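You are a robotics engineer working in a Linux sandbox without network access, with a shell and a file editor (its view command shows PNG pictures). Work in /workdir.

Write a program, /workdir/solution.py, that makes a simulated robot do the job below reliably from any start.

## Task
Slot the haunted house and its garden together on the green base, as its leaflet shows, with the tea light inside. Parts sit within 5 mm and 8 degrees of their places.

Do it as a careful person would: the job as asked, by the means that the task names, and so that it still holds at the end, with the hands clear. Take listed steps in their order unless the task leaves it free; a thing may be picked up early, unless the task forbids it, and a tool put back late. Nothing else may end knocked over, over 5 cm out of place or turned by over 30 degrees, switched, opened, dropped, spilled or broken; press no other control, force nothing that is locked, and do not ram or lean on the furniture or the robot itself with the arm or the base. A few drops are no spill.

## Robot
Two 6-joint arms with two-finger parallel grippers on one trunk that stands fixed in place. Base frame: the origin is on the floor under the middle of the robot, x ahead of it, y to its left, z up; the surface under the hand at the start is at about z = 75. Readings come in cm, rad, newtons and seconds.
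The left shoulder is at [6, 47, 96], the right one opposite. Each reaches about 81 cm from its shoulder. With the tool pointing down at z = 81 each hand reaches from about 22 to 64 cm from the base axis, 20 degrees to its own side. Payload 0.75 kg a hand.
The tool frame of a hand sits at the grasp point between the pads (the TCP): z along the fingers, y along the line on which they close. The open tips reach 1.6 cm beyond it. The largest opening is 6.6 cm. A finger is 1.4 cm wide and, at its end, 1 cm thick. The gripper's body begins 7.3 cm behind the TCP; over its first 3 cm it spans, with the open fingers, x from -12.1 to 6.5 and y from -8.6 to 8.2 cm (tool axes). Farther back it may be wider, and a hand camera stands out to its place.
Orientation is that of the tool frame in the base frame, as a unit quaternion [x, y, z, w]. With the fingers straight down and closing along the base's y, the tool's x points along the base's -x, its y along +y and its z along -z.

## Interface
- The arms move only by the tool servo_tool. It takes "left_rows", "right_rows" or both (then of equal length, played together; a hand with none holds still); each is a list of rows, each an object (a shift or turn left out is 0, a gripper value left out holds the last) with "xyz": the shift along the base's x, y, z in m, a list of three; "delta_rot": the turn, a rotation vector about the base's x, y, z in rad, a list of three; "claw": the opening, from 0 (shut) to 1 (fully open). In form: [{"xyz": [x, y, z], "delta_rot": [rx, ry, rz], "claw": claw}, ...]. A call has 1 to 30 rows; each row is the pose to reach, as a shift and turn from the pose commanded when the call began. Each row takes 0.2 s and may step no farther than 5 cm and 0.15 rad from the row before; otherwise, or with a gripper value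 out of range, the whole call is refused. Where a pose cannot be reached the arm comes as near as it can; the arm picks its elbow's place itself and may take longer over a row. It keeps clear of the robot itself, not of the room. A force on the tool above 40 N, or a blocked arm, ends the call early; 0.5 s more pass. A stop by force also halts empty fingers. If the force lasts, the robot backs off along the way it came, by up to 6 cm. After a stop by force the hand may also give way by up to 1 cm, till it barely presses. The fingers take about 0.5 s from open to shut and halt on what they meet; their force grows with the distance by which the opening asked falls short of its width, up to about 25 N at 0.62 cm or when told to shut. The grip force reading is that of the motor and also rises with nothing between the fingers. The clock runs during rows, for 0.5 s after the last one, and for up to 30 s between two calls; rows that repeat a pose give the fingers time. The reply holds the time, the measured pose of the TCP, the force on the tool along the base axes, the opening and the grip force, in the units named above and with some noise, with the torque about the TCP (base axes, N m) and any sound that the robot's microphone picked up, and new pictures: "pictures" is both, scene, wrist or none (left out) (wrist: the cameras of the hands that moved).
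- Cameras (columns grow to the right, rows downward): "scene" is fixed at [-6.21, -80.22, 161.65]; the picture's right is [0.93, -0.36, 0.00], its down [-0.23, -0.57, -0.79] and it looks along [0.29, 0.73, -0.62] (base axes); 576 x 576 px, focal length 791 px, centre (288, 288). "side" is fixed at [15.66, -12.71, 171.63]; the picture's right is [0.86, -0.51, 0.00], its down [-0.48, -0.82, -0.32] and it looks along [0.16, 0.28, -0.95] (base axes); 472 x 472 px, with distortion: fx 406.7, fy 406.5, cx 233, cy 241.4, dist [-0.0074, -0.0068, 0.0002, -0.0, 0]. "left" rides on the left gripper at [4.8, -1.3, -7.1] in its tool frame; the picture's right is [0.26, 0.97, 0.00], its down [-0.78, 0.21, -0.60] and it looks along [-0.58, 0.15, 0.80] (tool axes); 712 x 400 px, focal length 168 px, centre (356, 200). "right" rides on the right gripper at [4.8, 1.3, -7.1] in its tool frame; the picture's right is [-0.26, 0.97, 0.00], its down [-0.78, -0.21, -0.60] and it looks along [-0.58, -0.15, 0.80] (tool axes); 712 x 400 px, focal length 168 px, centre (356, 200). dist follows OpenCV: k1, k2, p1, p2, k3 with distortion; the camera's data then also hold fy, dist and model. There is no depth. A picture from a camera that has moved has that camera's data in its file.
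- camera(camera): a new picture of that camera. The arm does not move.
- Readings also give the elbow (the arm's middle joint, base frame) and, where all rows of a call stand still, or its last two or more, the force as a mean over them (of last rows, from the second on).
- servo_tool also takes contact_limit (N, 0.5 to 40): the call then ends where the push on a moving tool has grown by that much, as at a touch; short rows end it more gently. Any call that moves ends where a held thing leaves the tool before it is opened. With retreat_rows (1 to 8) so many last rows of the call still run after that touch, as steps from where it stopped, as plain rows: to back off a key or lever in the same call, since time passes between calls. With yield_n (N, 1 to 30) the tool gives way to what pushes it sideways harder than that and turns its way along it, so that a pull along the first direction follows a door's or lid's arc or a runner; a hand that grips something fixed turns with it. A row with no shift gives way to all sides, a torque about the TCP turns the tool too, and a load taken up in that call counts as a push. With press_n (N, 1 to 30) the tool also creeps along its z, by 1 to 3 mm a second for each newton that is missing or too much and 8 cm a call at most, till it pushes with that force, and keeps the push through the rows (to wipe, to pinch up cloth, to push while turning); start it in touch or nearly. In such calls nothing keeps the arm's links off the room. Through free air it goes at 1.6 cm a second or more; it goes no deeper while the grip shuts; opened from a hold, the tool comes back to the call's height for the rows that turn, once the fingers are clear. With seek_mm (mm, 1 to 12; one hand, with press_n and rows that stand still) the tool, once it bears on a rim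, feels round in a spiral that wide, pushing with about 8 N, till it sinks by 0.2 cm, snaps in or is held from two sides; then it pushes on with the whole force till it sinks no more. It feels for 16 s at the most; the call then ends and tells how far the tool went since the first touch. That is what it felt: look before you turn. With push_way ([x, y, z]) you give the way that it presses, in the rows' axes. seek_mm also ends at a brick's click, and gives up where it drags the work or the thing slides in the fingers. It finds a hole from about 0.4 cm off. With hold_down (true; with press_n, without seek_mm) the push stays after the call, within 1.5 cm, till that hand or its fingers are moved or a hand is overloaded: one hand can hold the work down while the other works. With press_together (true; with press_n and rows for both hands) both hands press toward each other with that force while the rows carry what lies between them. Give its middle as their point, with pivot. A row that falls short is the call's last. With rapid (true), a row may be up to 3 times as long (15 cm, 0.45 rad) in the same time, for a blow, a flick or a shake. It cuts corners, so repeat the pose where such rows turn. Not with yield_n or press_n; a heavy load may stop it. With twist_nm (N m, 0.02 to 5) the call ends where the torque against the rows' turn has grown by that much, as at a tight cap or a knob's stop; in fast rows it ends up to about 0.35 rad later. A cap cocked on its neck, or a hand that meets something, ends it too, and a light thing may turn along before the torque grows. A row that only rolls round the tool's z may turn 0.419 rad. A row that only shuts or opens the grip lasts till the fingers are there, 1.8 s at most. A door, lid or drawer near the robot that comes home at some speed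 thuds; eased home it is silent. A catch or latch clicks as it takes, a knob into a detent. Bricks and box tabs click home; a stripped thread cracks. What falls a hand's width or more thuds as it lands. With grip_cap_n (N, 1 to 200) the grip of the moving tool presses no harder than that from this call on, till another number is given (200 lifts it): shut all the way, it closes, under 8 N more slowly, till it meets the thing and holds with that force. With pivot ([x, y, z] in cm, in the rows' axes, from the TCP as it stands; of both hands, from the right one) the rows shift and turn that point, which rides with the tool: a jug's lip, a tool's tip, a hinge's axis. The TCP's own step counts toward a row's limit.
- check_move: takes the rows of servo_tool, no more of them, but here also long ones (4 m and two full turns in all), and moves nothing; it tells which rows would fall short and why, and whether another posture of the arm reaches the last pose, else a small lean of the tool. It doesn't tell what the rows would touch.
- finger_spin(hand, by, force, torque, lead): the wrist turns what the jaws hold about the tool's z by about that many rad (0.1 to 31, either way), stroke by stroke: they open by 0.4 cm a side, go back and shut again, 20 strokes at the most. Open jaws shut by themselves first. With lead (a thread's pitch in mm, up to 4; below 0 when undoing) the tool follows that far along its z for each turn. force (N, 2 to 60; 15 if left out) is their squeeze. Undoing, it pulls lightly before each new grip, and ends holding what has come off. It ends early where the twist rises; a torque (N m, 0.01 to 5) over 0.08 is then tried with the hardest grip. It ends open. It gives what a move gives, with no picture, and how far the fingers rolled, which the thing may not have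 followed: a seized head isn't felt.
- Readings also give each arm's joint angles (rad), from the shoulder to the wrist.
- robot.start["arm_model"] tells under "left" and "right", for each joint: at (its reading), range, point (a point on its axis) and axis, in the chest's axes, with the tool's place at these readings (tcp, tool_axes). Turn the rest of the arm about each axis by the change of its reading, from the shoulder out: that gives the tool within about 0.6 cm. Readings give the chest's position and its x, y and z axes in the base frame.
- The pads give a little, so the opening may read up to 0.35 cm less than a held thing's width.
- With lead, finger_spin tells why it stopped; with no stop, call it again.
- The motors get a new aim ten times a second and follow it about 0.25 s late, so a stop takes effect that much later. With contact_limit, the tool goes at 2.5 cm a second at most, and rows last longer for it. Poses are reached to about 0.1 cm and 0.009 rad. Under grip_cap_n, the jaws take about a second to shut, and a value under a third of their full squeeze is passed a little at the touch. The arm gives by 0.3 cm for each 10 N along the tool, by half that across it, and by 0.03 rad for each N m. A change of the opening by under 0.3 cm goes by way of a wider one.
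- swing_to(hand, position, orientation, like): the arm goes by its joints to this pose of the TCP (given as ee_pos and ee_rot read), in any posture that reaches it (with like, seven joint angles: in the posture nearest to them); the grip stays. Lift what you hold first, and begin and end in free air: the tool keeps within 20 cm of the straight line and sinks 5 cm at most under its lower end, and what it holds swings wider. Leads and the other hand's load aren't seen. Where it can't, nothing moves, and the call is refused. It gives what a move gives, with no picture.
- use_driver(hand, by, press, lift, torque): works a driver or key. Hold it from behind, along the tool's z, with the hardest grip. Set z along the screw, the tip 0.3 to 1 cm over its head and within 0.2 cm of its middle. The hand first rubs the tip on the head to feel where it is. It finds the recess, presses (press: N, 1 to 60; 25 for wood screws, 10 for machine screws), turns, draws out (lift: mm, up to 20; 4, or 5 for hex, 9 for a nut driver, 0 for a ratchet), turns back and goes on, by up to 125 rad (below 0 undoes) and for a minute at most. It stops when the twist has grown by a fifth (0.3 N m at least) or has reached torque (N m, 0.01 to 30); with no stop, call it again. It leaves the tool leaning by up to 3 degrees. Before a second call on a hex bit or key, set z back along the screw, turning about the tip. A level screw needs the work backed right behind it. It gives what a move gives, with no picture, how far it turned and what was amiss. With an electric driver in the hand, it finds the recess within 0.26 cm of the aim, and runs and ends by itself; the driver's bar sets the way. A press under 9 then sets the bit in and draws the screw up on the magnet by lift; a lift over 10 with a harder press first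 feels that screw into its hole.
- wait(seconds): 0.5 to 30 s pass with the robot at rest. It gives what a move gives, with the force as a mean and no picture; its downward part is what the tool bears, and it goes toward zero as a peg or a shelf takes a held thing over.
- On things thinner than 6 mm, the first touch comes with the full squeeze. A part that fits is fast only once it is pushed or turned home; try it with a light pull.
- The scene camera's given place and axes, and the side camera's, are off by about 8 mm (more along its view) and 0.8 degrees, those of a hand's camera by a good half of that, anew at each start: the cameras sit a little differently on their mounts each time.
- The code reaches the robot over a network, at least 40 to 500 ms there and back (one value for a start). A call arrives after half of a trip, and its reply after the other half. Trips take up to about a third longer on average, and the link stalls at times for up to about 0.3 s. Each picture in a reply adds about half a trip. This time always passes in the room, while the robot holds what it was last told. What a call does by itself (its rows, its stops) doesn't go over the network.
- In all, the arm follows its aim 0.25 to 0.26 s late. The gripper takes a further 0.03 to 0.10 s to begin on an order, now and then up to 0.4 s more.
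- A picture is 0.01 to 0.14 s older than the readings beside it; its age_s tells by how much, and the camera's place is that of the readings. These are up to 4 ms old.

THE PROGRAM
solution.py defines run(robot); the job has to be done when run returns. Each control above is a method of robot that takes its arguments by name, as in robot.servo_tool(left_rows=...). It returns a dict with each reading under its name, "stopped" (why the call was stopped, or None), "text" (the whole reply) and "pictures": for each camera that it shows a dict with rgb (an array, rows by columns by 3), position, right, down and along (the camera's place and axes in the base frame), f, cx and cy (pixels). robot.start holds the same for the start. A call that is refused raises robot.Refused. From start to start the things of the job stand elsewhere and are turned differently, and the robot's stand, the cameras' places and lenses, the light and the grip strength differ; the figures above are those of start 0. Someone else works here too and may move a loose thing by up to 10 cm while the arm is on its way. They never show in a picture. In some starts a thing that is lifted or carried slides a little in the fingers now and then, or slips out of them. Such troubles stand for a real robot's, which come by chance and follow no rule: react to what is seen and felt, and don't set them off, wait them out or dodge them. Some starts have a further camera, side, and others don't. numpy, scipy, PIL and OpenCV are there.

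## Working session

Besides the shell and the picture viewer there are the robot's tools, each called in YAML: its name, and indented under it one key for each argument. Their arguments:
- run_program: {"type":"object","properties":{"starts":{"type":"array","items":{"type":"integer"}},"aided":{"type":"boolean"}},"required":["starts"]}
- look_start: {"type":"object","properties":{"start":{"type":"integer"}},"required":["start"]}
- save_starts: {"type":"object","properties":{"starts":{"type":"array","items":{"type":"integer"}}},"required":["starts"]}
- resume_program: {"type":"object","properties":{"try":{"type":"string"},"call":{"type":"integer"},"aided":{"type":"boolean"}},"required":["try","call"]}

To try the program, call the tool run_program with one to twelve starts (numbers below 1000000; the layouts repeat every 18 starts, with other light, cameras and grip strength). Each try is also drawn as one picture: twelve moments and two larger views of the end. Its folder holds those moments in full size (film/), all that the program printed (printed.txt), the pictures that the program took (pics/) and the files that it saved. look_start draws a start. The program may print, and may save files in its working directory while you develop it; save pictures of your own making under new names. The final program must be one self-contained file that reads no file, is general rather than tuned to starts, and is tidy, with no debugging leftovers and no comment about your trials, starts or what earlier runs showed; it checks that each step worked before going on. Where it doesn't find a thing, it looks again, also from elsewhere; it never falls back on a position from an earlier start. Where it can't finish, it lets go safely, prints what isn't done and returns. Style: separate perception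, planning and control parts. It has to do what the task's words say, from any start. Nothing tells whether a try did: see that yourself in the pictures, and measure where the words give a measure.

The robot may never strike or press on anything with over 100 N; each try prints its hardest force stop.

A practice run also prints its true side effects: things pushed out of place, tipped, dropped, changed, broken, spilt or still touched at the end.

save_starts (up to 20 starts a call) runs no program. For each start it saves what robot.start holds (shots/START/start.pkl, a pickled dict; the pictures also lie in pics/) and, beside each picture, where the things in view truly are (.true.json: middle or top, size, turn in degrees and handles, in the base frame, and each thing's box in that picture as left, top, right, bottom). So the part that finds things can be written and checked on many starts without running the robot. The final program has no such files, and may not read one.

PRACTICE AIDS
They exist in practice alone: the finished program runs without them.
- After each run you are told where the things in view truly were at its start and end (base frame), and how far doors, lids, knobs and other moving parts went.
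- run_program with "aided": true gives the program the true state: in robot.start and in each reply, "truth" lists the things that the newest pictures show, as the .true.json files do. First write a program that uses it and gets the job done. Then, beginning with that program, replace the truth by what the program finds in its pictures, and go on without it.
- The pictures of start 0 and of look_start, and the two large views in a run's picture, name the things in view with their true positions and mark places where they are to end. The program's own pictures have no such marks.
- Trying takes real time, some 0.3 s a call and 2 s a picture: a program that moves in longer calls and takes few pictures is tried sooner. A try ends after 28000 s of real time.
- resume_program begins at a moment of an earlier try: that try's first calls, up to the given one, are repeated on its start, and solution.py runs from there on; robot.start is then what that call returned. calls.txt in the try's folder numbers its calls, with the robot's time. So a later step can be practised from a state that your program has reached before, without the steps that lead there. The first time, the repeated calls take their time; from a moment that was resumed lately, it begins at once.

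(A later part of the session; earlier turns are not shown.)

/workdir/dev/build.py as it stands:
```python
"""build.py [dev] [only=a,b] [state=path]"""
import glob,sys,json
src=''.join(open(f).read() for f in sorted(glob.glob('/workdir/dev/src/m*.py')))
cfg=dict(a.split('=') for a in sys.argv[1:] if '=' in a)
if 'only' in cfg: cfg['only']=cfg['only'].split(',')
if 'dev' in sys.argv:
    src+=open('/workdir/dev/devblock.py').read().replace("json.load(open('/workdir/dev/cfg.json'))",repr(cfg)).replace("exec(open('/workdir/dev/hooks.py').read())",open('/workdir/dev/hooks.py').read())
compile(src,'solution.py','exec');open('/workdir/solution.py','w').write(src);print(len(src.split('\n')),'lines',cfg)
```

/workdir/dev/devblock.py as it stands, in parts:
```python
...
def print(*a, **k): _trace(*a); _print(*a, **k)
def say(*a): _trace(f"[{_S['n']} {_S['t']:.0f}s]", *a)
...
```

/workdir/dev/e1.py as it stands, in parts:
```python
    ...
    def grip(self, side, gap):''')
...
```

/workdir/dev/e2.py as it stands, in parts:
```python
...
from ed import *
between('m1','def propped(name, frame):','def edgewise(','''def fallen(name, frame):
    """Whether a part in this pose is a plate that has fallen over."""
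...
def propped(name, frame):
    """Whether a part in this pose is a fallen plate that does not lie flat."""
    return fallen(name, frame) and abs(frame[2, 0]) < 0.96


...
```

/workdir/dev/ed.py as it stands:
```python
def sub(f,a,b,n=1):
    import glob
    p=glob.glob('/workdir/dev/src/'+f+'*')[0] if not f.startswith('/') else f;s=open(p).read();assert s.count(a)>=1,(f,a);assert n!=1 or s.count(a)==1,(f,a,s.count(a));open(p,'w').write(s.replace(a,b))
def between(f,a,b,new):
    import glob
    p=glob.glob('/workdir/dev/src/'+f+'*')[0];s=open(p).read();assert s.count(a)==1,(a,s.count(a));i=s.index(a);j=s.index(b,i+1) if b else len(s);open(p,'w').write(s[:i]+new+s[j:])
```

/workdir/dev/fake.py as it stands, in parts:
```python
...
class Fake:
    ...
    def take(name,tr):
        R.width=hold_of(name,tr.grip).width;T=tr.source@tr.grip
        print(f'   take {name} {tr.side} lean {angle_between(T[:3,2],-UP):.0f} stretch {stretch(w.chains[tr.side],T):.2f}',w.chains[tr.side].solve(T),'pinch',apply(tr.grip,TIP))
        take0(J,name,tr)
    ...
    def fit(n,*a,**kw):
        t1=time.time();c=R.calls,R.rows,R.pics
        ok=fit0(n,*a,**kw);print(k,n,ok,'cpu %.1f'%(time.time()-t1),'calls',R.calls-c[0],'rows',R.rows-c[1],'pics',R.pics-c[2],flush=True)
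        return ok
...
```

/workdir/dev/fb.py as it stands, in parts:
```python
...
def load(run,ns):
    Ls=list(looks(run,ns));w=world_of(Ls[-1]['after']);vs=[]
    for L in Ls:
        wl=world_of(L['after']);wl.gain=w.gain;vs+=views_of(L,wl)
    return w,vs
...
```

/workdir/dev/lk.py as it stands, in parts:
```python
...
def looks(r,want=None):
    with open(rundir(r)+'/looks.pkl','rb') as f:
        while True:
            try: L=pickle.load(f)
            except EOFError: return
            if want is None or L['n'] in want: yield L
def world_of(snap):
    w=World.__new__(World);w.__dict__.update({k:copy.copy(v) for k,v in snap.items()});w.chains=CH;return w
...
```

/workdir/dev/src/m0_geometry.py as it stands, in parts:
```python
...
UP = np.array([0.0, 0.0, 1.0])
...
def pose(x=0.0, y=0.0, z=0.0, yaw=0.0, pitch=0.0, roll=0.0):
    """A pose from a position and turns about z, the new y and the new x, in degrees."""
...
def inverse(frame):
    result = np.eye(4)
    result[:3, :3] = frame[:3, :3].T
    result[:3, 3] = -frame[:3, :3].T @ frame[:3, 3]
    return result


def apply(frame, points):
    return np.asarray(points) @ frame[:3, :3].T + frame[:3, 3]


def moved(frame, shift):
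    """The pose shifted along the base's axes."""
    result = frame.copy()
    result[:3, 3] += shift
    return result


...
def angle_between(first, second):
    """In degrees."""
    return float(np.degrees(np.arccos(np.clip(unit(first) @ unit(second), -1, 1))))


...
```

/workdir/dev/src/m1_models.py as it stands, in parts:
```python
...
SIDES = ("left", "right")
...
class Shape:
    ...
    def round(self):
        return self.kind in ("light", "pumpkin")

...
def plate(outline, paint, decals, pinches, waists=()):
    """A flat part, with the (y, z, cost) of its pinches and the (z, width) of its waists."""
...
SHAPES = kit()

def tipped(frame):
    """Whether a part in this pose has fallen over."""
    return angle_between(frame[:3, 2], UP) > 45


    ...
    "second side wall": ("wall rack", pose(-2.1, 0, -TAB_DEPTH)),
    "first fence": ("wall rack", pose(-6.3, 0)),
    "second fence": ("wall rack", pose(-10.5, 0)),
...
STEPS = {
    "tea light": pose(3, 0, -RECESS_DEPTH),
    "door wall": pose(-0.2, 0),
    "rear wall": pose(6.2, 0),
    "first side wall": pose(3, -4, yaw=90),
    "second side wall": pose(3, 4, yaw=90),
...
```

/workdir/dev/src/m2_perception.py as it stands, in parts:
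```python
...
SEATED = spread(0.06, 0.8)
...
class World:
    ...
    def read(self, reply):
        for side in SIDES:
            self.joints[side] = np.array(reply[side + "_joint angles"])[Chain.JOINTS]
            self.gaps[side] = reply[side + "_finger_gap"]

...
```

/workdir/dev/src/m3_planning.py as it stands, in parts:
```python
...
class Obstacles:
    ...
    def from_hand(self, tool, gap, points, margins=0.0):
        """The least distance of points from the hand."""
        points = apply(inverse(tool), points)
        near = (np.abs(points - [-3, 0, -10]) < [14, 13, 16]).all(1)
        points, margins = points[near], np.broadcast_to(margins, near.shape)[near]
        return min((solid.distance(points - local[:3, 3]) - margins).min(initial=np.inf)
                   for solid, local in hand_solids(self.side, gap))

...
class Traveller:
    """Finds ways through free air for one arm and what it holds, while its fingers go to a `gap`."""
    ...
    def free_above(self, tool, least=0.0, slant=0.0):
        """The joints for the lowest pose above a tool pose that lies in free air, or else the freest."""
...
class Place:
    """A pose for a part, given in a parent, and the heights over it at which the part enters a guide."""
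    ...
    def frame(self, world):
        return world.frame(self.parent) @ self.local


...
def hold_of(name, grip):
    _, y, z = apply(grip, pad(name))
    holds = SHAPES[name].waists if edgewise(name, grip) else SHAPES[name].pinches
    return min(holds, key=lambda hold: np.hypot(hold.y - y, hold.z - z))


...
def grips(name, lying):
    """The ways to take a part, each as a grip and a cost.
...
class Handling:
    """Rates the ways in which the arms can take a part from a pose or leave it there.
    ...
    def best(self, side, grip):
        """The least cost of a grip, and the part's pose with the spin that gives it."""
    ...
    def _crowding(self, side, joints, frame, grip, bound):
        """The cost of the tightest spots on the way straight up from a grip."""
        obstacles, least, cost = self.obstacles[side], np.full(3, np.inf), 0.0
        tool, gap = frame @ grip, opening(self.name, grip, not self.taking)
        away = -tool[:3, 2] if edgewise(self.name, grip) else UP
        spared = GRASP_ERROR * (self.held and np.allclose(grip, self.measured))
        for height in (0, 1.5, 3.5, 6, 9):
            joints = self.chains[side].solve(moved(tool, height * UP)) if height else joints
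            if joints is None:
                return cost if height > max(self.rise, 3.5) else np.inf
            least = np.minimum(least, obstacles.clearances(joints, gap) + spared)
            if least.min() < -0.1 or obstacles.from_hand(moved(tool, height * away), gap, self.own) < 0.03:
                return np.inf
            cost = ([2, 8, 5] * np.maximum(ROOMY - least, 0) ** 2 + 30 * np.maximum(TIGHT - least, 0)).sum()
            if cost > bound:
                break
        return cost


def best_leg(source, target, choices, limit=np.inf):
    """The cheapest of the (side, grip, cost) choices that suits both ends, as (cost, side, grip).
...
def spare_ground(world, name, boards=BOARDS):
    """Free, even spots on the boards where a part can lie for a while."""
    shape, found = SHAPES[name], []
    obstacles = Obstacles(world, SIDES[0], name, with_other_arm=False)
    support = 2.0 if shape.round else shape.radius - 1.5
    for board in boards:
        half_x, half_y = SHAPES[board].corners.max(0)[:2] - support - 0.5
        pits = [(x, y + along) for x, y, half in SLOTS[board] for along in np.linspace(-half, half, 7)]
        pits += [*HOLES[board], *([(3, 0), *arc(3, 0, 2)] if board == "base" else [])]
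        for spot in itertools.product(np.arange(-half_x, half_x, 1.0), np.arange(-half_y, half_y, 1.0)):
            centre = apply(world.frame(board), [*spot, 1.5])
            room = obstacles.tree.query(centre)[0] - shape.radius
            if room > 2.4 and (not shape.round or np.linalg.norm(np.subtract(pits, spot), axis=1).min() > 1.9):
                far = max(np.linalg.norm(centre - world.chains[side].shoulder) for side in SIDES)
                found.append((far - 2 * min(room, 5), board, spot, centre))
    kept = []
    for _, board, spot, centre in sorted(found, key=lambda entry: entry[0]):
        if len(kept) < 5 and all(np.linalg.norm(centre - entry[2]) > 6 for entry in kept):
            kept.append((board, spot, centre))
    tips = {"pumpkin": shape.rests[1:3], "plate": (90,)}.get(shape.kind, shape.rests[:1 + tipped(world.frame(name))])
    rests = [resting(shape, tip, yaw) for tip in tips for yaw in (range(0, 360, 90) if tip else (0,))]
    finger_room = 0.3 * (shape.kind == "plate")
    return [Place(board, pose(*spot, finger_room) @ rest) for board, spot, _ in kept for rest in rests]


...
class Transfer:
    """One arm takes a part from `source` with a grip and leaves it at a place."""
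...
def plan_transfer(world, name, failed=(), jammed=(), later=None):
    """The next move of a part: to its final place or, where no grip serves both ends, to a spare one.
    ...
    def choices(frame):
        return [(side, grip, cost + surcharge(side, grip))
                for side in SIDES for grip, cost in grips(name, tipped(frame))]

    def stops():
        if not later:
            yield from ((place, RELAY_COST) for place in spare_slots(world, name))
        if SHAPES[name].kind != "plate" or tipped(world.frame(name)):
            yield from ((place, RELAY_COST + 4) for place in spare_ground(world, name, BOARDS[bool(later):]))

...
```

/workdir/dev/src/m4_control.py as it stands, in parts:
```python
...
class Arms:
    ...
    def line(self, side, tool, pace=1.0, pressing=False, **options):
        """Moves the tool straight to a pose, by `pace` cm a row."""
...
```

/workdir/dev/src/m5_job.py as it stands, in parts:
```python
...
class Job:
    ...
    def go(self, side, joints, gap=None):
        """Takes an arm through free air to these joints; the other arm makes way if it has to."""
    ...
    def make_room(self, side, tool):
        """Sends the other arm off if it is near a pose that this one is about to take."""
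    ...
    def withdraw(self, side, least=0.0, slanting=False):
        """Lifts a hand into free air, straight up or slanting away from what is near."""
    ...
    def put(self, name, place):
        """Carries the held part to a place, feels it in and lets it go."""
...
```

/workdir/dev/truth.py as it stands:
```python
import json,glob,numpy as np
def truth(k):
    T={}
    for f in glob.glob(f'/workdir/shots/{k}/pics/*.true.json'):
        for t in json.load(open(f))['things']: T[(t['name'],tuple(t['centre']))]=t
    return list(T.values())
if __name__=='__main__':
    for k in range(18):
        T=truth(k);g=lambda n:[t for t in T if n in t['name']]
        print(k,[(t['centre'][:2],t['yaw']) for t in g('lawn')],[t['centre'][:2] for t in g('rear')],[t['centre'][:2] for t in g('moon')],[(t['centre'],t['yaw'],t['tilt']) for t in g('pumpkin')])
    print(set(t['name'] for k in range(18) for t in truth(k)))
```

```bash
cd /workdir; cat > dev/e3.py <<'E'
import sys;sys.path.insert(0,'dev')
from ed import *
between('m1','def tipped(frame):','def propped(','''def tipped(name, frame):
    """Whether a part in this pose leans too far to be gripped as one that stands."""
    return angle_between(frame[:3, 2], UP) > (22 if SHAPES[name].kind == "plate" else 45)


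def fallen(name, frame):
    """Whether a part in this pose is a tipped plate."""
    return SHAPES[name].kind == "plate" and tipped(name, frame)


''')
sub('m3','grips(name, tipped(frame))','grips(name, tipped(name, frame))')
sub('m3','!= "plate" or tipped(world.frame(name)):','!= "plate" or tipped(name, world.frame(name)):')
sub('m3','''    tips = {"pumpkin": shape.rests[1:3], "plate": (90,)}.get(shape.kind, shape.rests[:1 + tipped(world.frame(name))])
''','''    usual = shape.rests[:1 + tipped(name, world.frame(name))]
    tips = {"pumpkin": shape.rests[1:3], "plate": (90,)}.get(shape.kind, usual)
''')
E
python3 dev/e3.py; grep -n "tipped(" dev/src/*.py dev/hooks.py dev/fake.py | cut -c1-170
cat > dev/x42.py <<'E'
job.fit('door wall')
def drop(name, cands):
    lev = G['levelled']; G['levelled'] = lambda n, f: f
    src = Handling(world, name, world.frame(name), True); best = (np.inf,)
    ch = [(s, g, c) for s in SIDES for g, c in grips(name, False)]
    for local in cands:
        fr = world.frame('base') @ local; fr = moved(fr, (76.5 + 0.15 - apply(fr, SHAPES[name].corners)[:, 2].min()) * UP)
        stop = Handling(world, name, fr, False); c, s, g = best_leg(src, stop, ch, best[0])
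        if s: best = (c, s, g, stop)
    c, s, g, stop = best; fr = stop.best(s, g)[1]; source = src.best(s, g)[1]; G['levelled'] = lev
    say('XX drop', name, c, s, apply(inverse(world.frame('base')) @ fr, SHAPES[name].centre))
    job.take(name, Transfer(c, s, g, source, Place(None, fr)))
    tool = fr @ inverse(world.local[name]); job.make_room(s, tool)
    job.go(s, Traveller(world, s, with_other_arm=False).free_above(tool, 3))
    arms.line(s, tool, 0.6, contact_limit=8); arms.grip(s, 4.0); job.withdraw(s, 3)
    say('XX fit', name, job.fit(name, unsure=True))
c = pose(*-SHAPES['forked tree'].centre)
drop('forked tree', [pose(-3.2, y, 0, pitch=18) @ pose(roll=r) @ c for r, y in ((-97, -6), (97, 6), (-97, -5), (97, 5))])
c = pose(*-SHAPES['moon'].centre)
drop('moon', [pose(-5.2, y, 0, pitch=20) @ c for y in (0, -1.2, 1.2)])
E
python3 dev/build.py dev exp=/workdir/dev/x42.py state=/workdir/runs/030_start75/state_38.pkl; cat dev/fake.py | head -50
```

```text
dev/src/m1_models.py:268:def tipped(name, frame):
dev/src/m1_models.py:275:    return SHAPES[name].kind == "plate" and tipped(name, frame)
dev/src/m3_planning.py:436:    usual = shape.rests[:1 + tipped(name, world.frame(name))]
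dev/src/m3_planning.py:495:                for side in SIDES for grip, cost in grips(name, tipped(name, frame))]
dev/src/m3_planning.py:500:        if SHAPES[name].kind != "plate" or tipped(name, world.frame(name)):
2885 lines {'exp': '/workdir/dev/x42.py', 'state': '/workdir/runs/030_start75/state_38.pkl'}
"""kinematic stand-in: no pictures; the world is its own truth"""
import sys;sys.path.insert(0,'dev')
import eng
from eng import *
from truth import truth
model=pickle.load(open('/workdir/dev/model.pkl','rb'))
class Fake:
    class Refused(Exception): pass
    def __init__(s,k):
        s.start=pickle.load(open(f'shots/{k}/start.pkl','rb'));s.start['arm_model']=model
        s.ch={a:Chain(model[a],np.array([0,0,96.])) for a in SIDES}
        s.q={a:np.array(s.start[a+'_joint angles'])[Chain.JOINTS] for a in SIDES};s.c={a:s.q[a].copy() for a in SIDES}
        s.gap={a:6.6 for a in SIDES};s.calls=0;s.rows=0;s.pics=0;s.job=None;s.minclear=9;s.floor=None
    def servo_tool(s,pictures=None,contact_limit=None,**rows):
        s.calls+=1;w=s.job.world
        for key,rs in rows.items():
            a=key[:-5];T0=s.ch[a].forward(s.c[a]);last=T0;assert 1<=len(rs)<=30;s.rows+=len(rs)
            for r in rs:
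                T=moved(T0,100*np.array(r['xyz']));T[:3,:3]=Rotation.from_rotvec(r.get('delta_rot',[0,0,0])).as_matrix()@T0[:3,:3]
                st=to_twist(inverse(last)@T);assert np.linalg.norm(st[:3])<5 and np.linalg.norm(st[3:])<.15,st;last=T
                c=s.ch[a].solve(T);assert c is not None
                if np.abs(c-s.c[a]).max()>.5: print('   JUMP',a,c,s.c[a])
                s.c[a]=c;q=np.clip(s.q[a],c-DEAD_BAND,c+DEAD_BAND)
                n=w.held(a)
                if n and s.floor is not None and (z1:=(s.ch[a].forward(q)@w.local[n])[2,3])<s.floor-.05:
                    z0=(s.ch[a].forward(s.q[a])@w.local[n])[2,3];s.q[a]=s.q[a]+np.clip((z0-s.floor)/(z0-z1),0,1)*(q-s.q[a])
                else: s.q[a]=q
                if 'claw' in r: s.gap[a]=r['claw']*6.6 if r['claw']>0 else s.width
            if pictures: s.pics+=1
        rep={'stopped':None,'text':'','pictures':{a:None for a in SIDES}}
        for a in SIDES: rep[a+'_wrist_force']=[0,0,np.clip(2+12*(s.ch[a].forward(s.q[a])-s.ch[a].forward(np.clip(s.q[a],s.c[a]-DEAD_BAND,s.c[a]+DEAD_BAND)))[2,3],-3,30)];rep[a+'_joint angles']=np.insert(s.q[a],2,0);rep[a+'_finger_gap']=s.gap[a]
        return rep
def layout(k):
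    T=truth(k);g=lambda n:[t for t in T if n in t['name']];L={}
    l=g('lawn')[0];L['base']=pose(*l['centre'][:2],76.5,yaw=l['yaw']+90)
    L['wall rack']=pose(g('rear')[0]['centre'][0]-10.5,g('rear')[0]['centre'][1],76.5);L['garden rack']=G=pose(g('moon')[0]['centre'][0]-8.8,g('moon')[0]['centre'][1],76.5)
    L['roof']=pose(l['centre'][0]+16,l['centre'][1]+4,75+EAVES,yaw=90+l['yaw']+90)
    L['tea light']=pose(G[0,3]+8,G[1,3]+15,75)
    for n,p in zip(('first pumpkin','second pumpkin'),sorted(g('pump'),key=lambda p:np.hypot(p['centre'][0]-6,p['centre'][1]-47))):
        tip=0 if p['tilt']<10 else 48 if p['tilt']<80 else 110
        L[n]=moved(resting(SHAPES[n],tip,p['yaw']),[*p['centre'][:2],75])
    return L
def layall(w,n,T):
    r=contents(w,n);lay(w,n,T)
    for p,pl in r.items(): w.put(p,n,pl,IN_SLOT)
def main(k):
    R=Fake(k);J=Job(R);R.job=J;L=layout(k);w=J.world
    eng.track=lambda *a:Sighting(50,1)
    def find(world,views,name,around=None,guesses=(),least=0,decoys=()):
        if name not in world.local: layall(world,name,L[name])
```

resume_program:
  try: "030_start75"
  call: 38

```text
start 75: the program ran to its end; ended at 183 s after 26 calls; force stops 0; side effects: none; picture: runs/049_start75/film.png
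truly, at the start (base frame, cm): slotted lawn base middle [32.7, 16.2, 75.7], turned -88.0 degrees; rear house wall middle [47.5, 39.5, 81.2], turned -90.0 degrees; door house wall middle [43.3, 39.5, 81.2], turned -90.0 degrees; short house wall middle [39.1, 39.5, 78.8], turned -90.0 degrees; short house wall middle [34.9, 39.5, 78.8], turned -90.0 degrees; plywood bat middle [35.8, -12.8, 77.2], turned -90.0 degrees; forked tree middle [44.2, -4.8, 80.9], turned -90.0 degrees; tall tree middle [44.2, -13.4, 80.9], turned -90.0 degrees; plywood moon middle [48.4, -9.0, 81.5], turned -90.0 degrees; plywood ghost middle [40.0, -13.0, 78.8], turned -90.0 degrees; plywood gravestone middle [35.8, -4.8, 77.9], turned -90.0 degrees; picket fence middle [30.7, 39.5, 77.4], turned -90.0 degrees; picket fence middle [26.5, 39.5, 77.4], turned -90.0 degrees; garden gate middle [40.0, -4.8, 78.3], turned -90.0 degrees; wooden pumpkin middle [24.1, -15.5, 76.8], turned -108.0 degrees; wooden pumpkin middle [47.6, -19.3, 76.3], turned 131.0 degrees
truly, at the end (base frame, cm): slotted lawn base middle [32.8, 16.3, 75.7], turned -88.0 degrees; rear house wall middle [47.5, 39.5, 81.2], turned -90.0 degrees; door house wall middle [32.6, 16.3, 81.2], turned -88.0 degrees; short house wall middle [39.1, 39.5, 78.8], turned -90.0 degrees; short house wall middle [34.9, 39.5, 78.8], turned -90.0 degrees; plywood bat middle [35.8, -12.8, 77.2], turned -90.0 degrees; forked tree middle [44.2, -4.8, 80.9], turned -90.0 degrees; tall tree middle [44.2, -13.4, 80.9], turned -90.0 degrees; plywood moon middle [48.4, -9.0, 81.5], turned -90.0 degrees; plywood ghost middle [40.0, -13.0, 78.8], turned -90.0 degrees; plywood gravestone middle [35.8, -4.8, 77.9], turned -90.0 degrees;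 picket fence middle [30.7, 39.5, 77.4], turned -90.0 degrees; picket fence middle [26.5, 39.5, 77.4], turned -90.0 degrees; garden gate middle [40.0, -4.8, 78.3], turned -90.0 degrees; wooden pumpkin middle [24.1, -15.5, 76.8], turned -108.0 degrees; wooden pumpkin middle [47.6, -19.3, 76.3], turned 131.0 degrees
Traceback (most recent call last):
  File "solution.py", line 2880, in run
    try: exec(open(_CFG['exp']).read(), globals() | dict(job=job, world=job.world, arms=job.arms, G=globals())) if _CFG.get('exp') else job.run()
  File "<string>", line 18, in <module>
  File "<string>", line 10, in drop
ValueError: not enough values to unpack (expected 4, got 1)
```

```bash
cd /workdir; cat > dev/v7.py <<'E'
import sys;sys.path.insert(0,'dev')
from lk import *
st=pickle.load(open('runs/030_start75/state_38.pkl','rb'));world=world_of(st['world'])
world.put('door wall','base',STEPS['door wall'],SEATED)
eng.levelled=lambda n,f:f
def t(name,cands):
    src = Handling(world, name, world.frame(name), True)
    ch = [(s, g, c) for s in SIDES for g, c in grips(name, False)]
    for key,local in cands:
        fr = world.frame('base') @ local; fr = moved(fr, (76.5 + 0.15 - apply(fr, SHAPES[name].corners)[:, 2].min()) * UP)
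        stop = Handling(world, name, fr, False); c, s, g = best_leg(src, stop, ch)
        if s: print(name,key,round(c,1),s,'wall gap',round(cKDTree(apply(world.frame('door wall'),SHAPES['door wall'].points)).query(apply(fr,SHAPES[name].points))[0].min(),1))
c = pose(*-SHAPES['forked tree'].centre)
t('forked tree',[((x,r,y,p),pose(x, y, 0, pitch=p) @ pose(roll=r) @ c) for x in (-3.2,) for p in (10,16) for r in (-90,-80,-70,70,80,90) for y in (-7,-4,0,4,7)])
c = pose(*-SHAPES['moon'].centre)
t('moon', [((x,y,p),pose(x, y, 0, pitch=p) @ c) for y in (0, -1.2, 1.2) for x in (-5.2,-4.5) for p in (12,18)])
E
python3 dev/v7.py
```

```text
forked tree (-3.2, -90, 0, 10) 42.8 left wall gap 2.2
forked tree (-3.2, -90, 4, 10) 14.9 left wall gap 2.4
forked tree (-3.2, -90, 7, 10) 9.7 left wall gap 2.5
forked tree (-3.2, -80, 4, 10) 14.7 left wall gap 2.3
forked tree (-3.2, -80, 7, 10) 8.4 left wall gap 2.6
forked tree (-3.2, -70, 4, 10) 13.0 left wall gap 2.2
forked tree (-3.2, -70, 7, 10) 7.5 left wall gap 2.7
forked tree (-3.2, 70, -7, 10) 7.7 left wall gap 2.7
forked tree (-3.2, 70, -4, 10) 12.6 left wall gap 2.2
forked tree (-3.2, 70, 0, 10) 56.0 right wall gap 2.0
forked tree (-3.2, 80, -7, 10) 9.3 left wall gap 2.6
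forked tree (-3.2, 80, -4, 10) 15.2 left wall gap 2.4
forked tree (-3.2, 90, -7, 10) 10.7 left wall gap 2.5
forked tree (-3.2, 90, -4, 10) 15.6 left wall gap 2.5
forked tree (-3.2, 90, 0, 10) 41.5 left wall gap 2.2
forked tree (-3.2, -90, 4, 16) 19.2 left wall gap 2.3
forked tree (-3.2, -90, 7, 16) 13.3 left wall gap 2.4
forked tree (-3.2, -80, 4, 16) 19.5 left wall gap 2.0
forked tree (-3.2, -80, 7, 16) 12.1 left wall gap 2.6
forked tree (-3.2, -70, 4, 16) 19.4 left wall gap 1.8
forked tree (-3.2, -70, 7, 16) 10.8 left wall gap 2.7
forked tree (-3.2, 70, -7, 16) 11.6 left wall gap 2.7
forked tree (-3.2, 80, -7, 16) 12.7 left wall gap 2.6
forked tree (-3.2, 80, -4, 16) 20.1 left wall gap 2.1
forked tree (-3.2, 90, -7, 16) 20.5 right wall gap 2.4
forked tree (-3.2, 90, -4, 16) 22.3 right wall gap 2.3
moon (-5.2, 0, 12) 19.9 right wall gap 3.7
moon (-4.5, 0, 12) 20.1 right wall gap 3.1
moon (-5.2, -1.2, 12) 19.5 right wall gap 3.7
moon (-4.5, -1.2, 12) 19.6 right wall gap 3.1
moon (-5.2, 1.2, 12) 20.8 right wall gap 3.7
moon (-4.5, 1.2, 12) 21.2 right wall gap 3.0
```

```bash
cd /workdir; python3 - <<'E'
p='dev/x42.py';s=open(p).read()
s=s.replace("[pose(-3.2, y, 0, pitch=18) @ pose(roll=r) @ c for r, y in ((-97, -6), (97, 6), (-97, -5), (97, 5))]","[pose(-3.4, y, 0, pitch=16) @ pose(roll=r) @ c for r, y in ((-80, 4.5), (80, -4.5))]").replace("pose(-5.2, y, 0, pitch=20)","pose(-5.0, y, 0, pitch=13)")
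open(p,'w').write(s)
E
python3 dev/build.py dev exp=/workdir/dev/x42.py state=/workdir/runs/030_start75/state_38.pkl
```

```text
2885 lines {'exp': '/workdir/dev/x42.py', 'state': '/workdir/runs/030_start75/state_38.pkl'}
```

resume_program:
  try: "030_start75"
  call: 38

```text
start 75: the program ran to its end; ended at 455 s after 134 calls; force stops 0; side effects: house moon is still touched; picture: runs/050_start75/film.png
truly, at the start (base frame, cm): slotted lawn base middle [32.7, 16.2, 75.7], turned -88.0 degrees; rear house wall middle [47.5, 39.5, 81.2], turned -90.0 degrees; door house wall middle [43.3, 39.5, 81.2], turned -90.0 degrees; short house wall middle [39.1, 39.5, 78.8], turned -90.0 degrees; short house wall middle [34.9, 39.5, 78.8], turned -90.0 degrees; plywood bat middle [35.8, -12.8, 77.2], turned -90.0 degrees; forked tree middle [44.2, -4.8, 80.9], turned -90.0 degrees; tall tree middle [44.2, -13.4, 80.9], turned -90.0 degrees; plywood moon middle [48.4, -9.0, 81.5], turned -90.0 degrees; plywood ghost middle [40.0, -13.0, 78.8], turned -90.0 degrees; plywood gravestone middle [35.8, -4.8, 77.9], turned -90.0 degrees; picket fence middle [30.7, 39.5, 77.4], turned -90.0 degrees; picket fence middle [26.5, 39.5, 77.4], turned -90.0 degrees; garden gate middle [40.0, -4.8, 78.3], turned -90.0 degrees; wooden pumpkin middle [24.1, -15.5, 76.8], turned -108.0 degrees; wooden pumpkin middle [47.6, -19.3, 76.3], turned 131.0 degrees
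truly, at the end (base frame, cm): slotted lawn base middle [30.5, 16.7, 75.7], turned -80.0 degrees; rear house wall middle [47.5, 39.5, 81.2], turned -90.0 degrees; door house wall middle [43.5, 30.3, 76.3], turned -100.0 degrees; short house wall middle [39.1, 39.6, 78.8], turned -90.0 degrees; short house wall middle [34.9, 39.5, 78.8], turned -90.0 degrees; plywood bat middle [35.8, -12.8, 77.2], turned -90.0 degrees; forked tree middle [33.0, 27.2, 80.9], turned 100.0 degrees; tall tree middle [44.2, -13.4, 80.9], turned -90.0 degrees; plywood moon middle [48.7, -8.9, 85.5], turned -90.0 degrees; plywood ghost middle [40.0, -13.0, 78.8], turned -90.0 degrees; plywood gravestone middle [35.8, -4.8, 77.9], turned -90.0 degrees; picket fence middle [30.7, 39.5, 77.4], turned -90.0 degrees; picket fence middle [26.5, 39.5, 77.4], turned -90.0 degrees; garden gate middle [40.0, -4.8, 78.3], turned -90.0 degrees; wooden pumpkin middle [24.1, -15.5, 76.8], turned -108.0 degrees; wooden pumpkin middle [47.6, -19.3, 76.3], turned 131.0 degrees
forked tree: the fingers did not shut on it
forked tree: it is not in the fingers
Traceback (most recent call last):
  File "solution.py", line 2880, in run
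    try: exec(open(_CFG['exp']).read(), globals() | dict(job=job, world=job.world, arms=job.arms, G=globals())) if _CFG.get('exp') else job.run()
  File "<string>", line 20, in <module>
  File "<string>", line 13, in drop
  File "solution.py", line 2378, in make_room
    raise Setback("the place is out of reach")
<run_path>.Setback: the place is out of reach
```

```bash
cd /workdir; sed -n '/XX drop forked/,$p' runs/050_start75/trace.txt | cut -c1-230 | head -90
```

```text
[65 185s] XX drop forked tree 16.92316455308255 left [-3.4  -4.51  2.6 ]
[65 185s] take forked tree left lean 45 pinch [0.   1.75 6.3 ] at [44.12 -4.42 76.52] tilt 0 -> None False
[67 192s]    look l: base (0, 0.0) F (131, 0.75)  in base [ 10.8  -21.43  -0.  ] [-0.11 -0.12 -1.86] [('l', 'leaflet', (101, 0.29))]
[68 194s]     settle 1 calls -> 0.6 [0.23 0.07 0.11] [-0.22  0.05 -0.22]
[69 197s]     line True asked [ 0.06  0.08 -4.36] got [ 0.03  0.2  -4.36] force [1.9, -0.9, 1.5] gap 1.89
[69 197s]     settle 0 calls -> 0.5 [-0.09  0.03  0.08] [ 0.13  0.12 -0.33]
[70 198s]   grip -> 0.38 gap 0.36 force 0.1
[72 200s]   grip -> 0.00 gap 0.25 force 32.7
[74 202s]     line True asked [0.  0.  1.6] got [-0.14  0.04  1.08] force [0.8, -0.3, -3.5] gap 0.25
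[76 204s]    look l: base (0, 0.0) F (71, 0.78)  in base [ 10.7  -21.48   4.19] [-1.04 -0.27 -1.92] tip [0.   1.98 6.33] lean 43 True [('l', 'leaflet', (105, 0.3))]
[79 214s]     line True asked [-0.44 -0.24 -4.69] got [-0.49 -0.43 -4.62] force [1.1, -1.7, 1.9] gap 0.25
[80 216s]   grip -> 4.00 gap 3.95 force 0.1
[81 218s] ===== forked tree {'unsure': True}
[81 218s] search ('forked tree', array([29.34, 11.68, 76.5 ]))
[84 225s]    look l: base (453, 0.76) 
[86 231s]    look l: base (380, 0.78) 
[86 231s]    find forked tree 2 True None [30.36 16.05 76.79] [ 62.9   71.73 -59.34] tilt 90 7.1s
[86 231s] take forked tree left lean 33 pinch [0.27 0.   3.09] at [30.36 16.05 76.79] tilt 90 -> base True
[88 245s]    look l: base (358, 0.79) F (129, 0.7)  in base [-2.27 -0.47  0.06] [ 62.73  69.24 -61.87] 
[89 250s]     settle 1 calls -> 0.8 [-0.31 -0.12  0.11] [ 0.14 -0.1   0.14]
[90 251s]     line True asked [-0.06 -0.23 -1.16] got [ 0.06 -0.02 -0.92] force [-3.8, 8.2, 8.2] gap 3.36
[91 252s]    look l: base (320, 0.82) F (228, 0.63)  in base [-2.24 -0.45  0.01] [ 62.14  71.52 -63.51] [('l', 'door wall', (323, 0.12))]
[93 254s]     settle 2 calls -> 0.8 [-0.01 -0.    0.12] [-0.06  1.88 -0.25]
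[94 260s]   grip -> 0.00 gap 2.21 force 32.9
[97 263s]   grip -> 3.40 gap 3.37 force 0.0
forked tree: the fingers did not shut on it
[98 266s] search ('forked tree', array([31.2 , 11.71, 76.64]))
[100 270s]    look l: base (368, 0.74) [('l', 'door wall', (146, 0.04))]
[102 275s]    look l: base (330, 0.78) [('l', 'door wall', (263, 0.22))]
[102 275s]    find forked tree 2 True None [30.31 15.75 76.75] [ 61.09  74.87 -61.14] tilt 90 10.1s
[102 275s] take forked tree left lean 45 pinch [-0.35  0.    3.15] at [30.31 15.75 76.75] tilt 90 -> base True
[105 297s]    look l: base (333, 0.78) F (82, 0.55)  in base [-2.18 -0.92  0.16] [ 62.2   73.   -62.13] [('l', 'door wall', (187, 0.07))]
[105 297s]    find forked tree 1 True None [30.4  15.58 76.65] [ 61.35  73.34 -60.73] tilt 90 4.2s
[106 305s]     settle 1 calls -> 0.5 [ 0.07 -0.11 -0.11] [ 0.32 -0.38 -0.02]
[107 306s]     line True asked [ 0.12 -0.11 -0.45] got [ 0.11  0.08 -0.46] force [-2.9, 7.1, 1.5] gap 3.39
[108 307s]    look l: base (345, 0.77) F (488, 0.45)  in base [-2.07 -0.89  0.18] [ 61.35  74.38 -62.28] [('l', 'door wall', (179, 0.08))]
[108 307s]    find forked tree 1 False  5.7s
[109 315s]     settle 1 calls -> 0.4 [0.04 0.01 0.02] [ 0.06 -1.19  0.11]
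[110 316s]     line True asked [ 0.   0.  -0.2] got [-0.02 -0.04 -0.3 ] force [-4.8, 7.4, 2.5] gap 3.39
[111 317s]     line True asked [ 0.02  0.04 -0.1 ] got [ 0.05 -0.09 -0.  ] force [-2.7, 3.4, 4.1] gap 3.38
[112 318s]     line True asked [-0.03  0.13 -0.3 ] got [-0.  0.  0.] force [-4.7, 6.8, 5.5] gap 3.38
[113 323s]   grip -> 0.00 gap 2.09 force 33.2
[115 326s]     line True asked [0.  0.  1.6] got [-0.13  0.2   1.01] force [0.2, 0.0, -4.4] gap 0.23
forked tree: it is not in the fingers
[116 328s] search ('forked tree', array([29.1 ,  8.55, 76.5 ]))
[116 328s] park right
[116 328s] park left
[117 334s] park right
[120 347s]    TEXT heard: thud
[121 348s]    look l: base (469, 0.44) [('l', 'door wall', (135, 0.02))]
[123 353s]    look l: base (404, 0.72) [('l', 'door wall', (140, 0.03))]
[123 353s]    find forked tree 2 True None [28.27 15.47 76.65] [ 53.48  77.35 -53.43] tilt 90 7.5s
[123 353s] take forked tree left lean 33 pinch [0.27 0.   3.09] at [28.27 15.47 76.65] tilt 90 -> base True
[125 369s]    look l: base (358, 0.77) F (132, 0.83)  in base [-2.26 -1.01 -0.02] [ 60.06  71.64 -61.13] [('l', 'door wall', (175, 0.0))]
[126 373s]     settle 1 calls -> 0.3 [-0.12  0.01  0.04] [-0.07 -0.06 -0.26]
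[127 374s]     line True asked [ 0.04 -0.07 -0.9 ] got [ 0.07 -0.04 -0.63] force [-1.8, 3.2, 6.4] gap 3.42
[128 375s]    look l: base (366, 0.86) F (234, 0.65)  in base [-2.22 -1.01  0.06] [ 60.65  73.09 -61.4 ] [('l', 'door wall', (343, 0.0))]
[129 377s]     settle 1 calls -> 0.6 [-0.1  -0.07  0.08] [0.71 1.28 0.13]
[130 378s]   grip -> 0.00 gap 1.55 force 33.2
[132 380s]     line True asked [0.  0.  1.6] got [-0.05  0.09  1.01] force [1.2, -4.2, -3.0] gap 1.55
[134 384s]    look l: base (321, 0.81) F (122, 0.77)  in base [-4.94 -2.86  6.65] [ 61.86  75.43 -60.7 ] tip [-0.23 -0.    3.04] lean 61 True [('l', 'door wall', (346, 0.0))]
[134 384s] put forked tree left base True [ 4.3 10.   0. ]
[139 402s]    look r: base (428, 0.73) F (69, 0.7) | l: base (305, 0.74) F (116, 0.75)  in base [ 4.06 10.02  5.9 ] [  -4.81    1.25 -178.44] tip [-0.31 -0.    3.1 ] lean 60 True [('r', 'door wall', (173, 0.0)), ('l', 'door wall',
[140 405s]     settle 1 calls -> 0.6 [-0.12  0.04 -0.13] [0.39 1.04 0.22]
[142 408s]     settle 2 calls -> 0.6 [ 0.05 -0.02 -0.05] [-0.38 -0.97  0.05]
[143 409s]    look l: base (614, 0.75) F (111, 0.56)  in base [4.65 9.89 1.47] [ -3.01   0.76 179.58] tip [-0.29 -0.    3.08] lean 60 True [('l', 'door wall', (185, 0.01))]
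[146 414s]     settle 3 calls -> 0.7 [-0.05 -0.08  0.01] [-0.34 -0.26  0.06]
[147 414s]     dip True asked 0.57 got [-0.08  0.11 -0.42] force [-2.4, 0.9, 2.6]
[148 415s]     settle 1 calls -> 0.4 [ 0.01 -0.08  0.11] [-0.25 -0.11 -0.32]
[148 415s]   enter -> forked tree e 1.0 aside [0. 0.] h 0.94 off [-0.03 -0.05] F 1.8
[152 419s]   lower forked tree floor None force 8.0: 0.61(3) 0.13(3) -0.03(10) 0.03(12)
[153 420s]    look r: base (398, 0.74) F (68, 0.73) | l: base (654, 0.72) F (82, 0.47)  in base [ 4.26 10.03 -0.02] [   1.52   -0.01 -179.53] tip [-0.31 -0.01  3.07] lean 62 True [('r', 'door wall', (177, 0.0)), ('l', 'door wall',
[153 420s]   sits -> True h -0.02 [0.12 1.08] [ 0.04 -0.03 -0.02]
[155 424s]   grip -> 2.70 gap 2.67 force 0.1
[157 429s]    look r: base (413, 0.73) F (112, 0.73) | l: base (330, 0.8) F (229, 0.64)  in base [ 4.31 10.03 -0.05] [   0.39    0.13 -179.66] [('r', 'door wall', (181, 0.0)), ('l', 'door wall', (223, 0.02))]
[157 429s] XX fit forked tree True
[157 429s] XX drop moon 20.22160447953084 right [-5.01 -1.21  6.05]
[157 429s] take moon right lean 36 pinch [0.  0.  8.6] at [48.38 -8.79 76.58] tilt 0 -> None False
[160 440s]    look r: base (316, 0.76) F (132, 0.83)  in base [ 13.26 -28.43   0.03] [-0.15 -0.04 -9.68] [('r', 'door wall', (72, 0.01))]
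[162 443s]     settle 2 calls -> 0.6 [-0.25 -0.12 -0.19] [ 0.05 -0.99 -0.12]
[163 445s]     line True asked [ 0.12  0.07 -2.82] got [ 0.27  0.06 -2.6 ] force [0.8, 0.6, 2.0] gap 1.89
[165 447s]     settle 2 calls -> 0.8 [-0.16  0.04 -0.02] [-0.22  0.85 -0.37]
[166 448s]   grip -> 0.38 gap 0.33 force 0.1
[168 450s]   grip -> 0.00 gap 0.22 force 33.5
[170 453s]     line True asked [0.  0.  1.6] got [0.07 0.13 1.61] force [-0.1, -0.4, -3.4] gap 0.22
[172 455s]    look r: base (362, 0.78) F (129, 0.84)  in base [ 13.58 -28.34   3.94] [-0.39 -0.17 -9.99] tip [-0.02 -0.04  8.55] lean 37 True [('r', 'door wall', (96, 0.01))]
Traceback (most recent call last):
  File "solution.py", line 2880, in run
    try: exec(open(_CFG['exp']).read(), globals() | dict(job=job, world=job.world, arms=job.arms, G=globals())) if _CFG.get('exp') else job.run()
  File "<string>", line 20, in <module>
```

View /workdir/runs/050_start75/film.png

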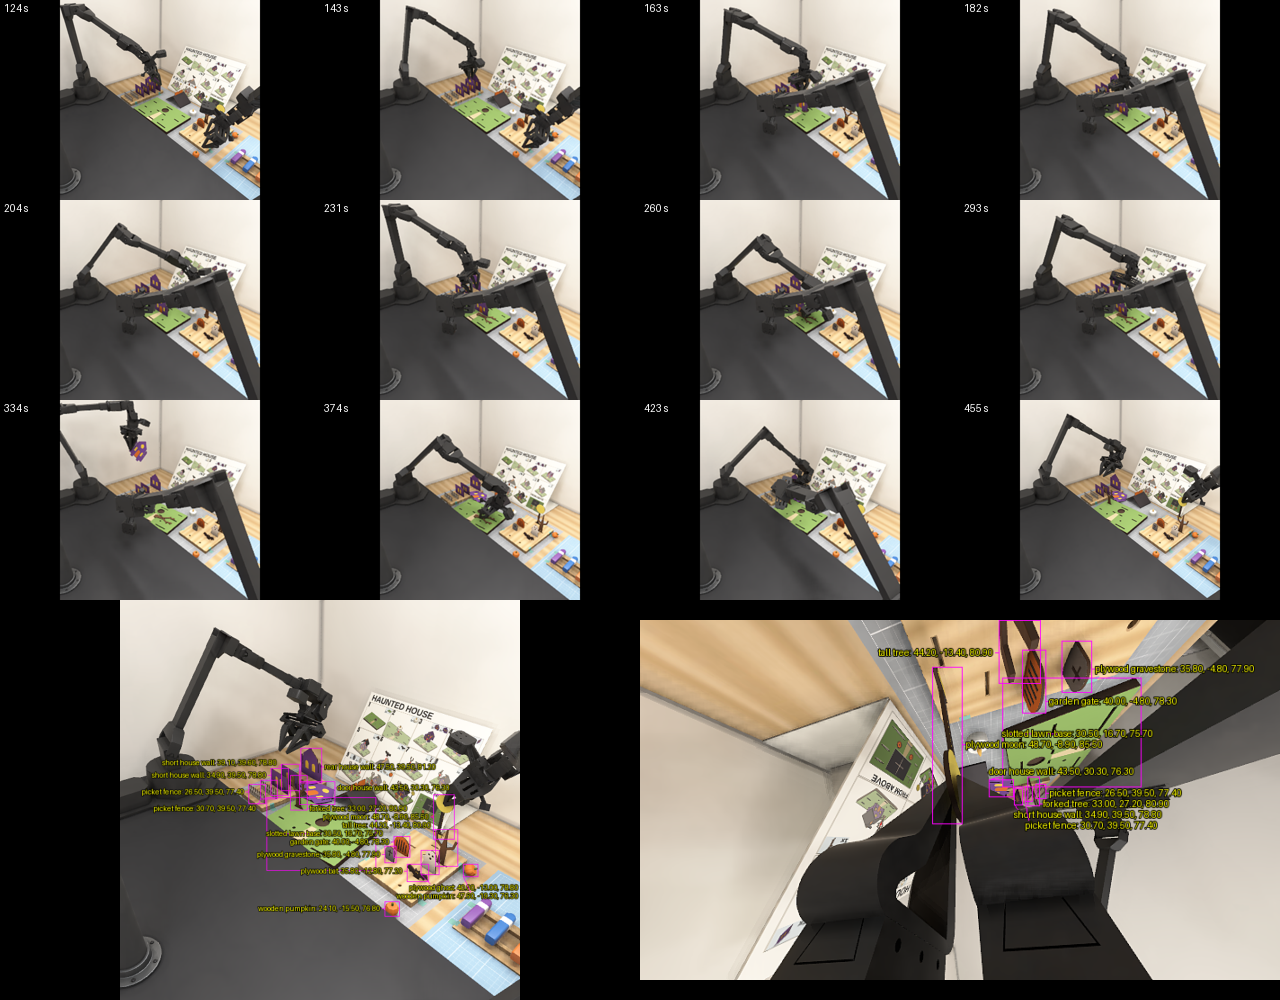

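```bash
cd /workdir; python3 dev/lk.py 050.75 86,88,91,102 2 full 1 2>&1 | tail -5
```

```text
(no output)
```

View /workdir/dev/a.png

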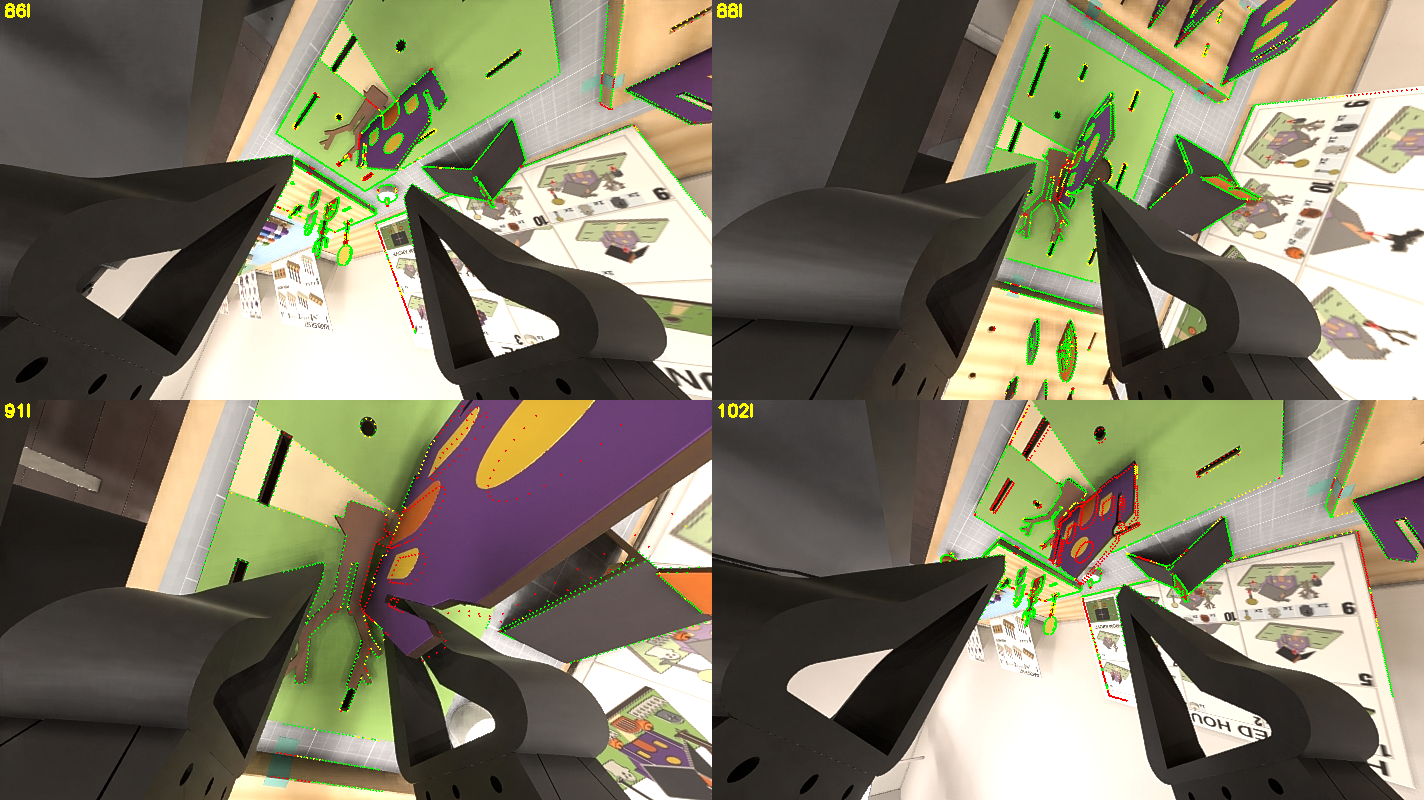

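```bash
cd /workdir; cat > dev/e4.py <<'E'
import sys;sys.path.insert(0,'dev')
from ed import *
sub('m3','''        """The cost of the tightest spots on the way straight up from a grip."""''','''        """The cost of the tightest spots on the way straight up from a grip. The fingers must shut on nothing else."""''')
sub('m3','''        for height in (0, 1.5, 3.5, 6, 9):
            joints = self.chains''','''        shutting = np.arange(hold_of(self.name, grip).width, gap, 0.7) if self.taking else ()
        if any(obstacles.from_hand(tool, narrower, obstacles.points) < -0.1 for narrower in shutting):
            return np.inf
        for height in (0, 1.5, 3.5, 6, 9):
            joints = self.chains''')
E
python3 dev/e4.py
cat > dev/v8.py <<'E'
import sys;sys.path.insert(0,'dev')
from lk import *
name='forked tree'
Ls={L['n']:L for L in looks('050.75',(88,))}
w=world_of(Ls[88]['after']);t=time.time();T=plan_transfer(w,name);print(T and (T.cost,T.side,T.grip[:3,3]),time.time()-t)
st=pickle.load(open('runs/030_start75/state_38.pkl','rb'));world=world_of(st['world'])
world.put('first fence','base',STEPS['first fence'],SEATED)
eng.levelled=lambda n,f:f
def t(name,cands):
    src = Handling(world, name, world.frame(name), True)
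    ch = [(s, g, c) for s in SIDES for g, c in grips(name, False)]
    for key,local in cands:
        fr = world.frame('base') @ local; fr = moved(fr, (76.5 + 0.15 - apply(fr, SHAPES[name].corners)[:, 2].min()) * UP)
        stop = Handling(world, name, fr, False); c, s, g = best_leg(src, stop, ch)
        if s: print(name,key,round(c,1),s,'wall gap',round(cKDTree(apply(world.frame('first fence'),SHAPES['first fence'].points)).query(apply(fr,SHAPES[name].points))[0].min(),1))
c = pose(*-SHAPES['forked tree'].centre)
t('forked tree',[((x,r,y,p),pose(x, y, 0, pitch=p) @ pose(roll=r) @ c) for x in (-5.6,) for p in (-12,-18) for r in (-95,-85,85,95) for y in (-9,-6)])
E
python3 dev/v8.py
```

```text
None 0.5146338939666748
forked tree (-5.6, -95, -9, -12) 56.7 left wall gap 1.6
forked tree (-5.6, -85, -9, -12) 46.5 left wall gap 1.5
forked tree (-5.6, -85, -6, -12) 46.4 left wall gap 1.5
forked tree (-5.6, 85, -9, -12) 38.8 left wall gap 1.5
forked tree (-5.6, 85, -6, -12) 37.4 left wall gap 1.5
forked tree (-5.6, 95, -9, -12) 56.5 right wall gap 1.6
forked tree (-5.6, 95, -6, -12) 61.3 right wall gap 1.6
```

```bash
cd /workdir; python3 - <<'E'
p='dev/x42.py';s=open(p).read()
s=s[:s.index("c = pose(*-SHAPES['forked tree']")].replace("job.fit('door wall')\n","")
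s+='''job.fit('first fence')
c = pose(*-SHAPES['forked tree'].centre)
drop('forked tree', [pose(-5.7, -6, 0, pitch=-12) @ pose(roll=85) @ c])
job.fit('door wall')
c = pose(*-SHAPES['ghost'].centre)
drop('ghost', [pose(-2.9, y, 0, pitch=15) @ c for y in (2, 3, 4)])
'''
open(p,'w').write(s)
E
python3 dev/build.py dev exp=/workdir/dev/x42.py state=/workdir/runs/030_start75/state_38.pkl
```

```text
2888 lines {'exp': '/workdir/dev/x42.py', 'state': '/workdir/runs/030_start75/state_38.pkl'}
```

resume_program:
  try: "030_start75"
  call: 38

```text
start 75: the program ran to its end; ended at 1045 s after 324 calls; force stops 0; side effects: house fork does not stay where it was left; picture: runs/051_start75/film.png
truly, at the start (base frame, cm): slotted lawn base middle [32.7, 16.2, 75.7], turned -88.0 degrees; rear house wall middle [47.5, 39.5, 81.2], turned -90.0 degrees; door house wall middle [43.3, 39.5, 81.2], turned -90.0 degrees; short house wall middle [39.1, 39.5, 78.8], turned -90.0 degrees; short house wall middle [34.9, 39.5, 78.8], turned -90.0 degrees; plywood bat middle [35.8, -12.8, 77.2], turned -90.0 degrees; forked tree middle [44.2, -4.8, 80.9], turned -90.0 degrees; tall tree middle [44.2, -13.4, 80.9], turned -90.0 degrees; plywood moon middle [48.4, -9.0, 81.5], turned -90.0 degrees; plywood ghost middle [40.0, -13.0, 78.8], turned -90.0 degrees; plywood gravestone middle [35.8, -4.8, 77.9], turned -90.0 degrees; picket fence middle [30.7, 39.5, 77.4], turned -90.0 degrees; picket fence middle [26.5, 39.5, 77.4], turned -90.0 degrees; garden gate middle [40.0, -4.8, 78.3], turned -90.0 degrees; wooden pumpkin middle [24.1, -15.5, 76.8], turned -108.0 degrees; wooden pumpkin middle [47.6, -19.3, 76.3], turned 131.0 degrees
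truly, at the end (base frame, cm): slotted lawn base middle [33.0, 17.3, 75.7], turned -84.0 degrees; rear house wall middle [47.5, 39.5, 81.2], turned -90.0 degrees; door house wall middle [32.8, 17.3, 81.2], turned -84.0 degrees; short house wall middle [39.1, 39.5, 78.8], turned -90.0 degrees; short house wall middle [34.9, 39.5, 78.8], turned -90.0 degrees; plywood bat middle [35.8, -12.8, 77.2], turned -90.0 degrees; forked tree middle [28.2, 2.6, 77.4], turned -92.0 degrees; tall tree middle [44.2, -13.4, 80.9], turned -90.0 degrees; plywood moon middle [48.4, -9.0, 81.5], turned -90.0 degrees; plywood ghost middle [40.0, -13.0, 78.8], turned -90.0 degrees; plywood gravestone middle [35.8, -4.8, 77.9], turned -90.0 degrees; picket fence middle [33.3, 2.0, 76.2], turned 6.0 degrees; picket fence middle [26.5, 39.5, 77.4], turned -90.0 degrees; garden gate middle [40.0, -4.9, 78.3], turned -90.0 degrees; wooden pumpkin middle [24.1, -15.5, 76.8], turned -108.0 degrees; wooden pumpkin middle [47.6, -19.3, 76.3], turned 131.0 degrees
forked tree: no way was found to put it down
forked tree: the fingers did not shut on it
forked tree: the fingers did not shut on it
forked tree: the fingers met something
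forked tree: it is not in the fingers
forked tree: the fingers did not shut on it
forked tree: the fingers did not get round it
forked tree: the fingers did not get round it
forked tree: it is not where it was
forked tree: the fingers did not shut on it
forked tree: the fingers did not get round it
forked tree: the fingers did not get round it
Traceback (most recent call last):
  File "solution.py", line 2883, in run
    try: exec(open(_CFG['exp']).read(), globals() | dict(job=job, world=job.world, arms=job.arms, G=globals())) if _CFG.get('exp') else job.run()
  File "<string>", line 21, in <module>
  File "<string>", line 9, in drop
ValueError: not enough values to unpack (expected 4, got 1)
```

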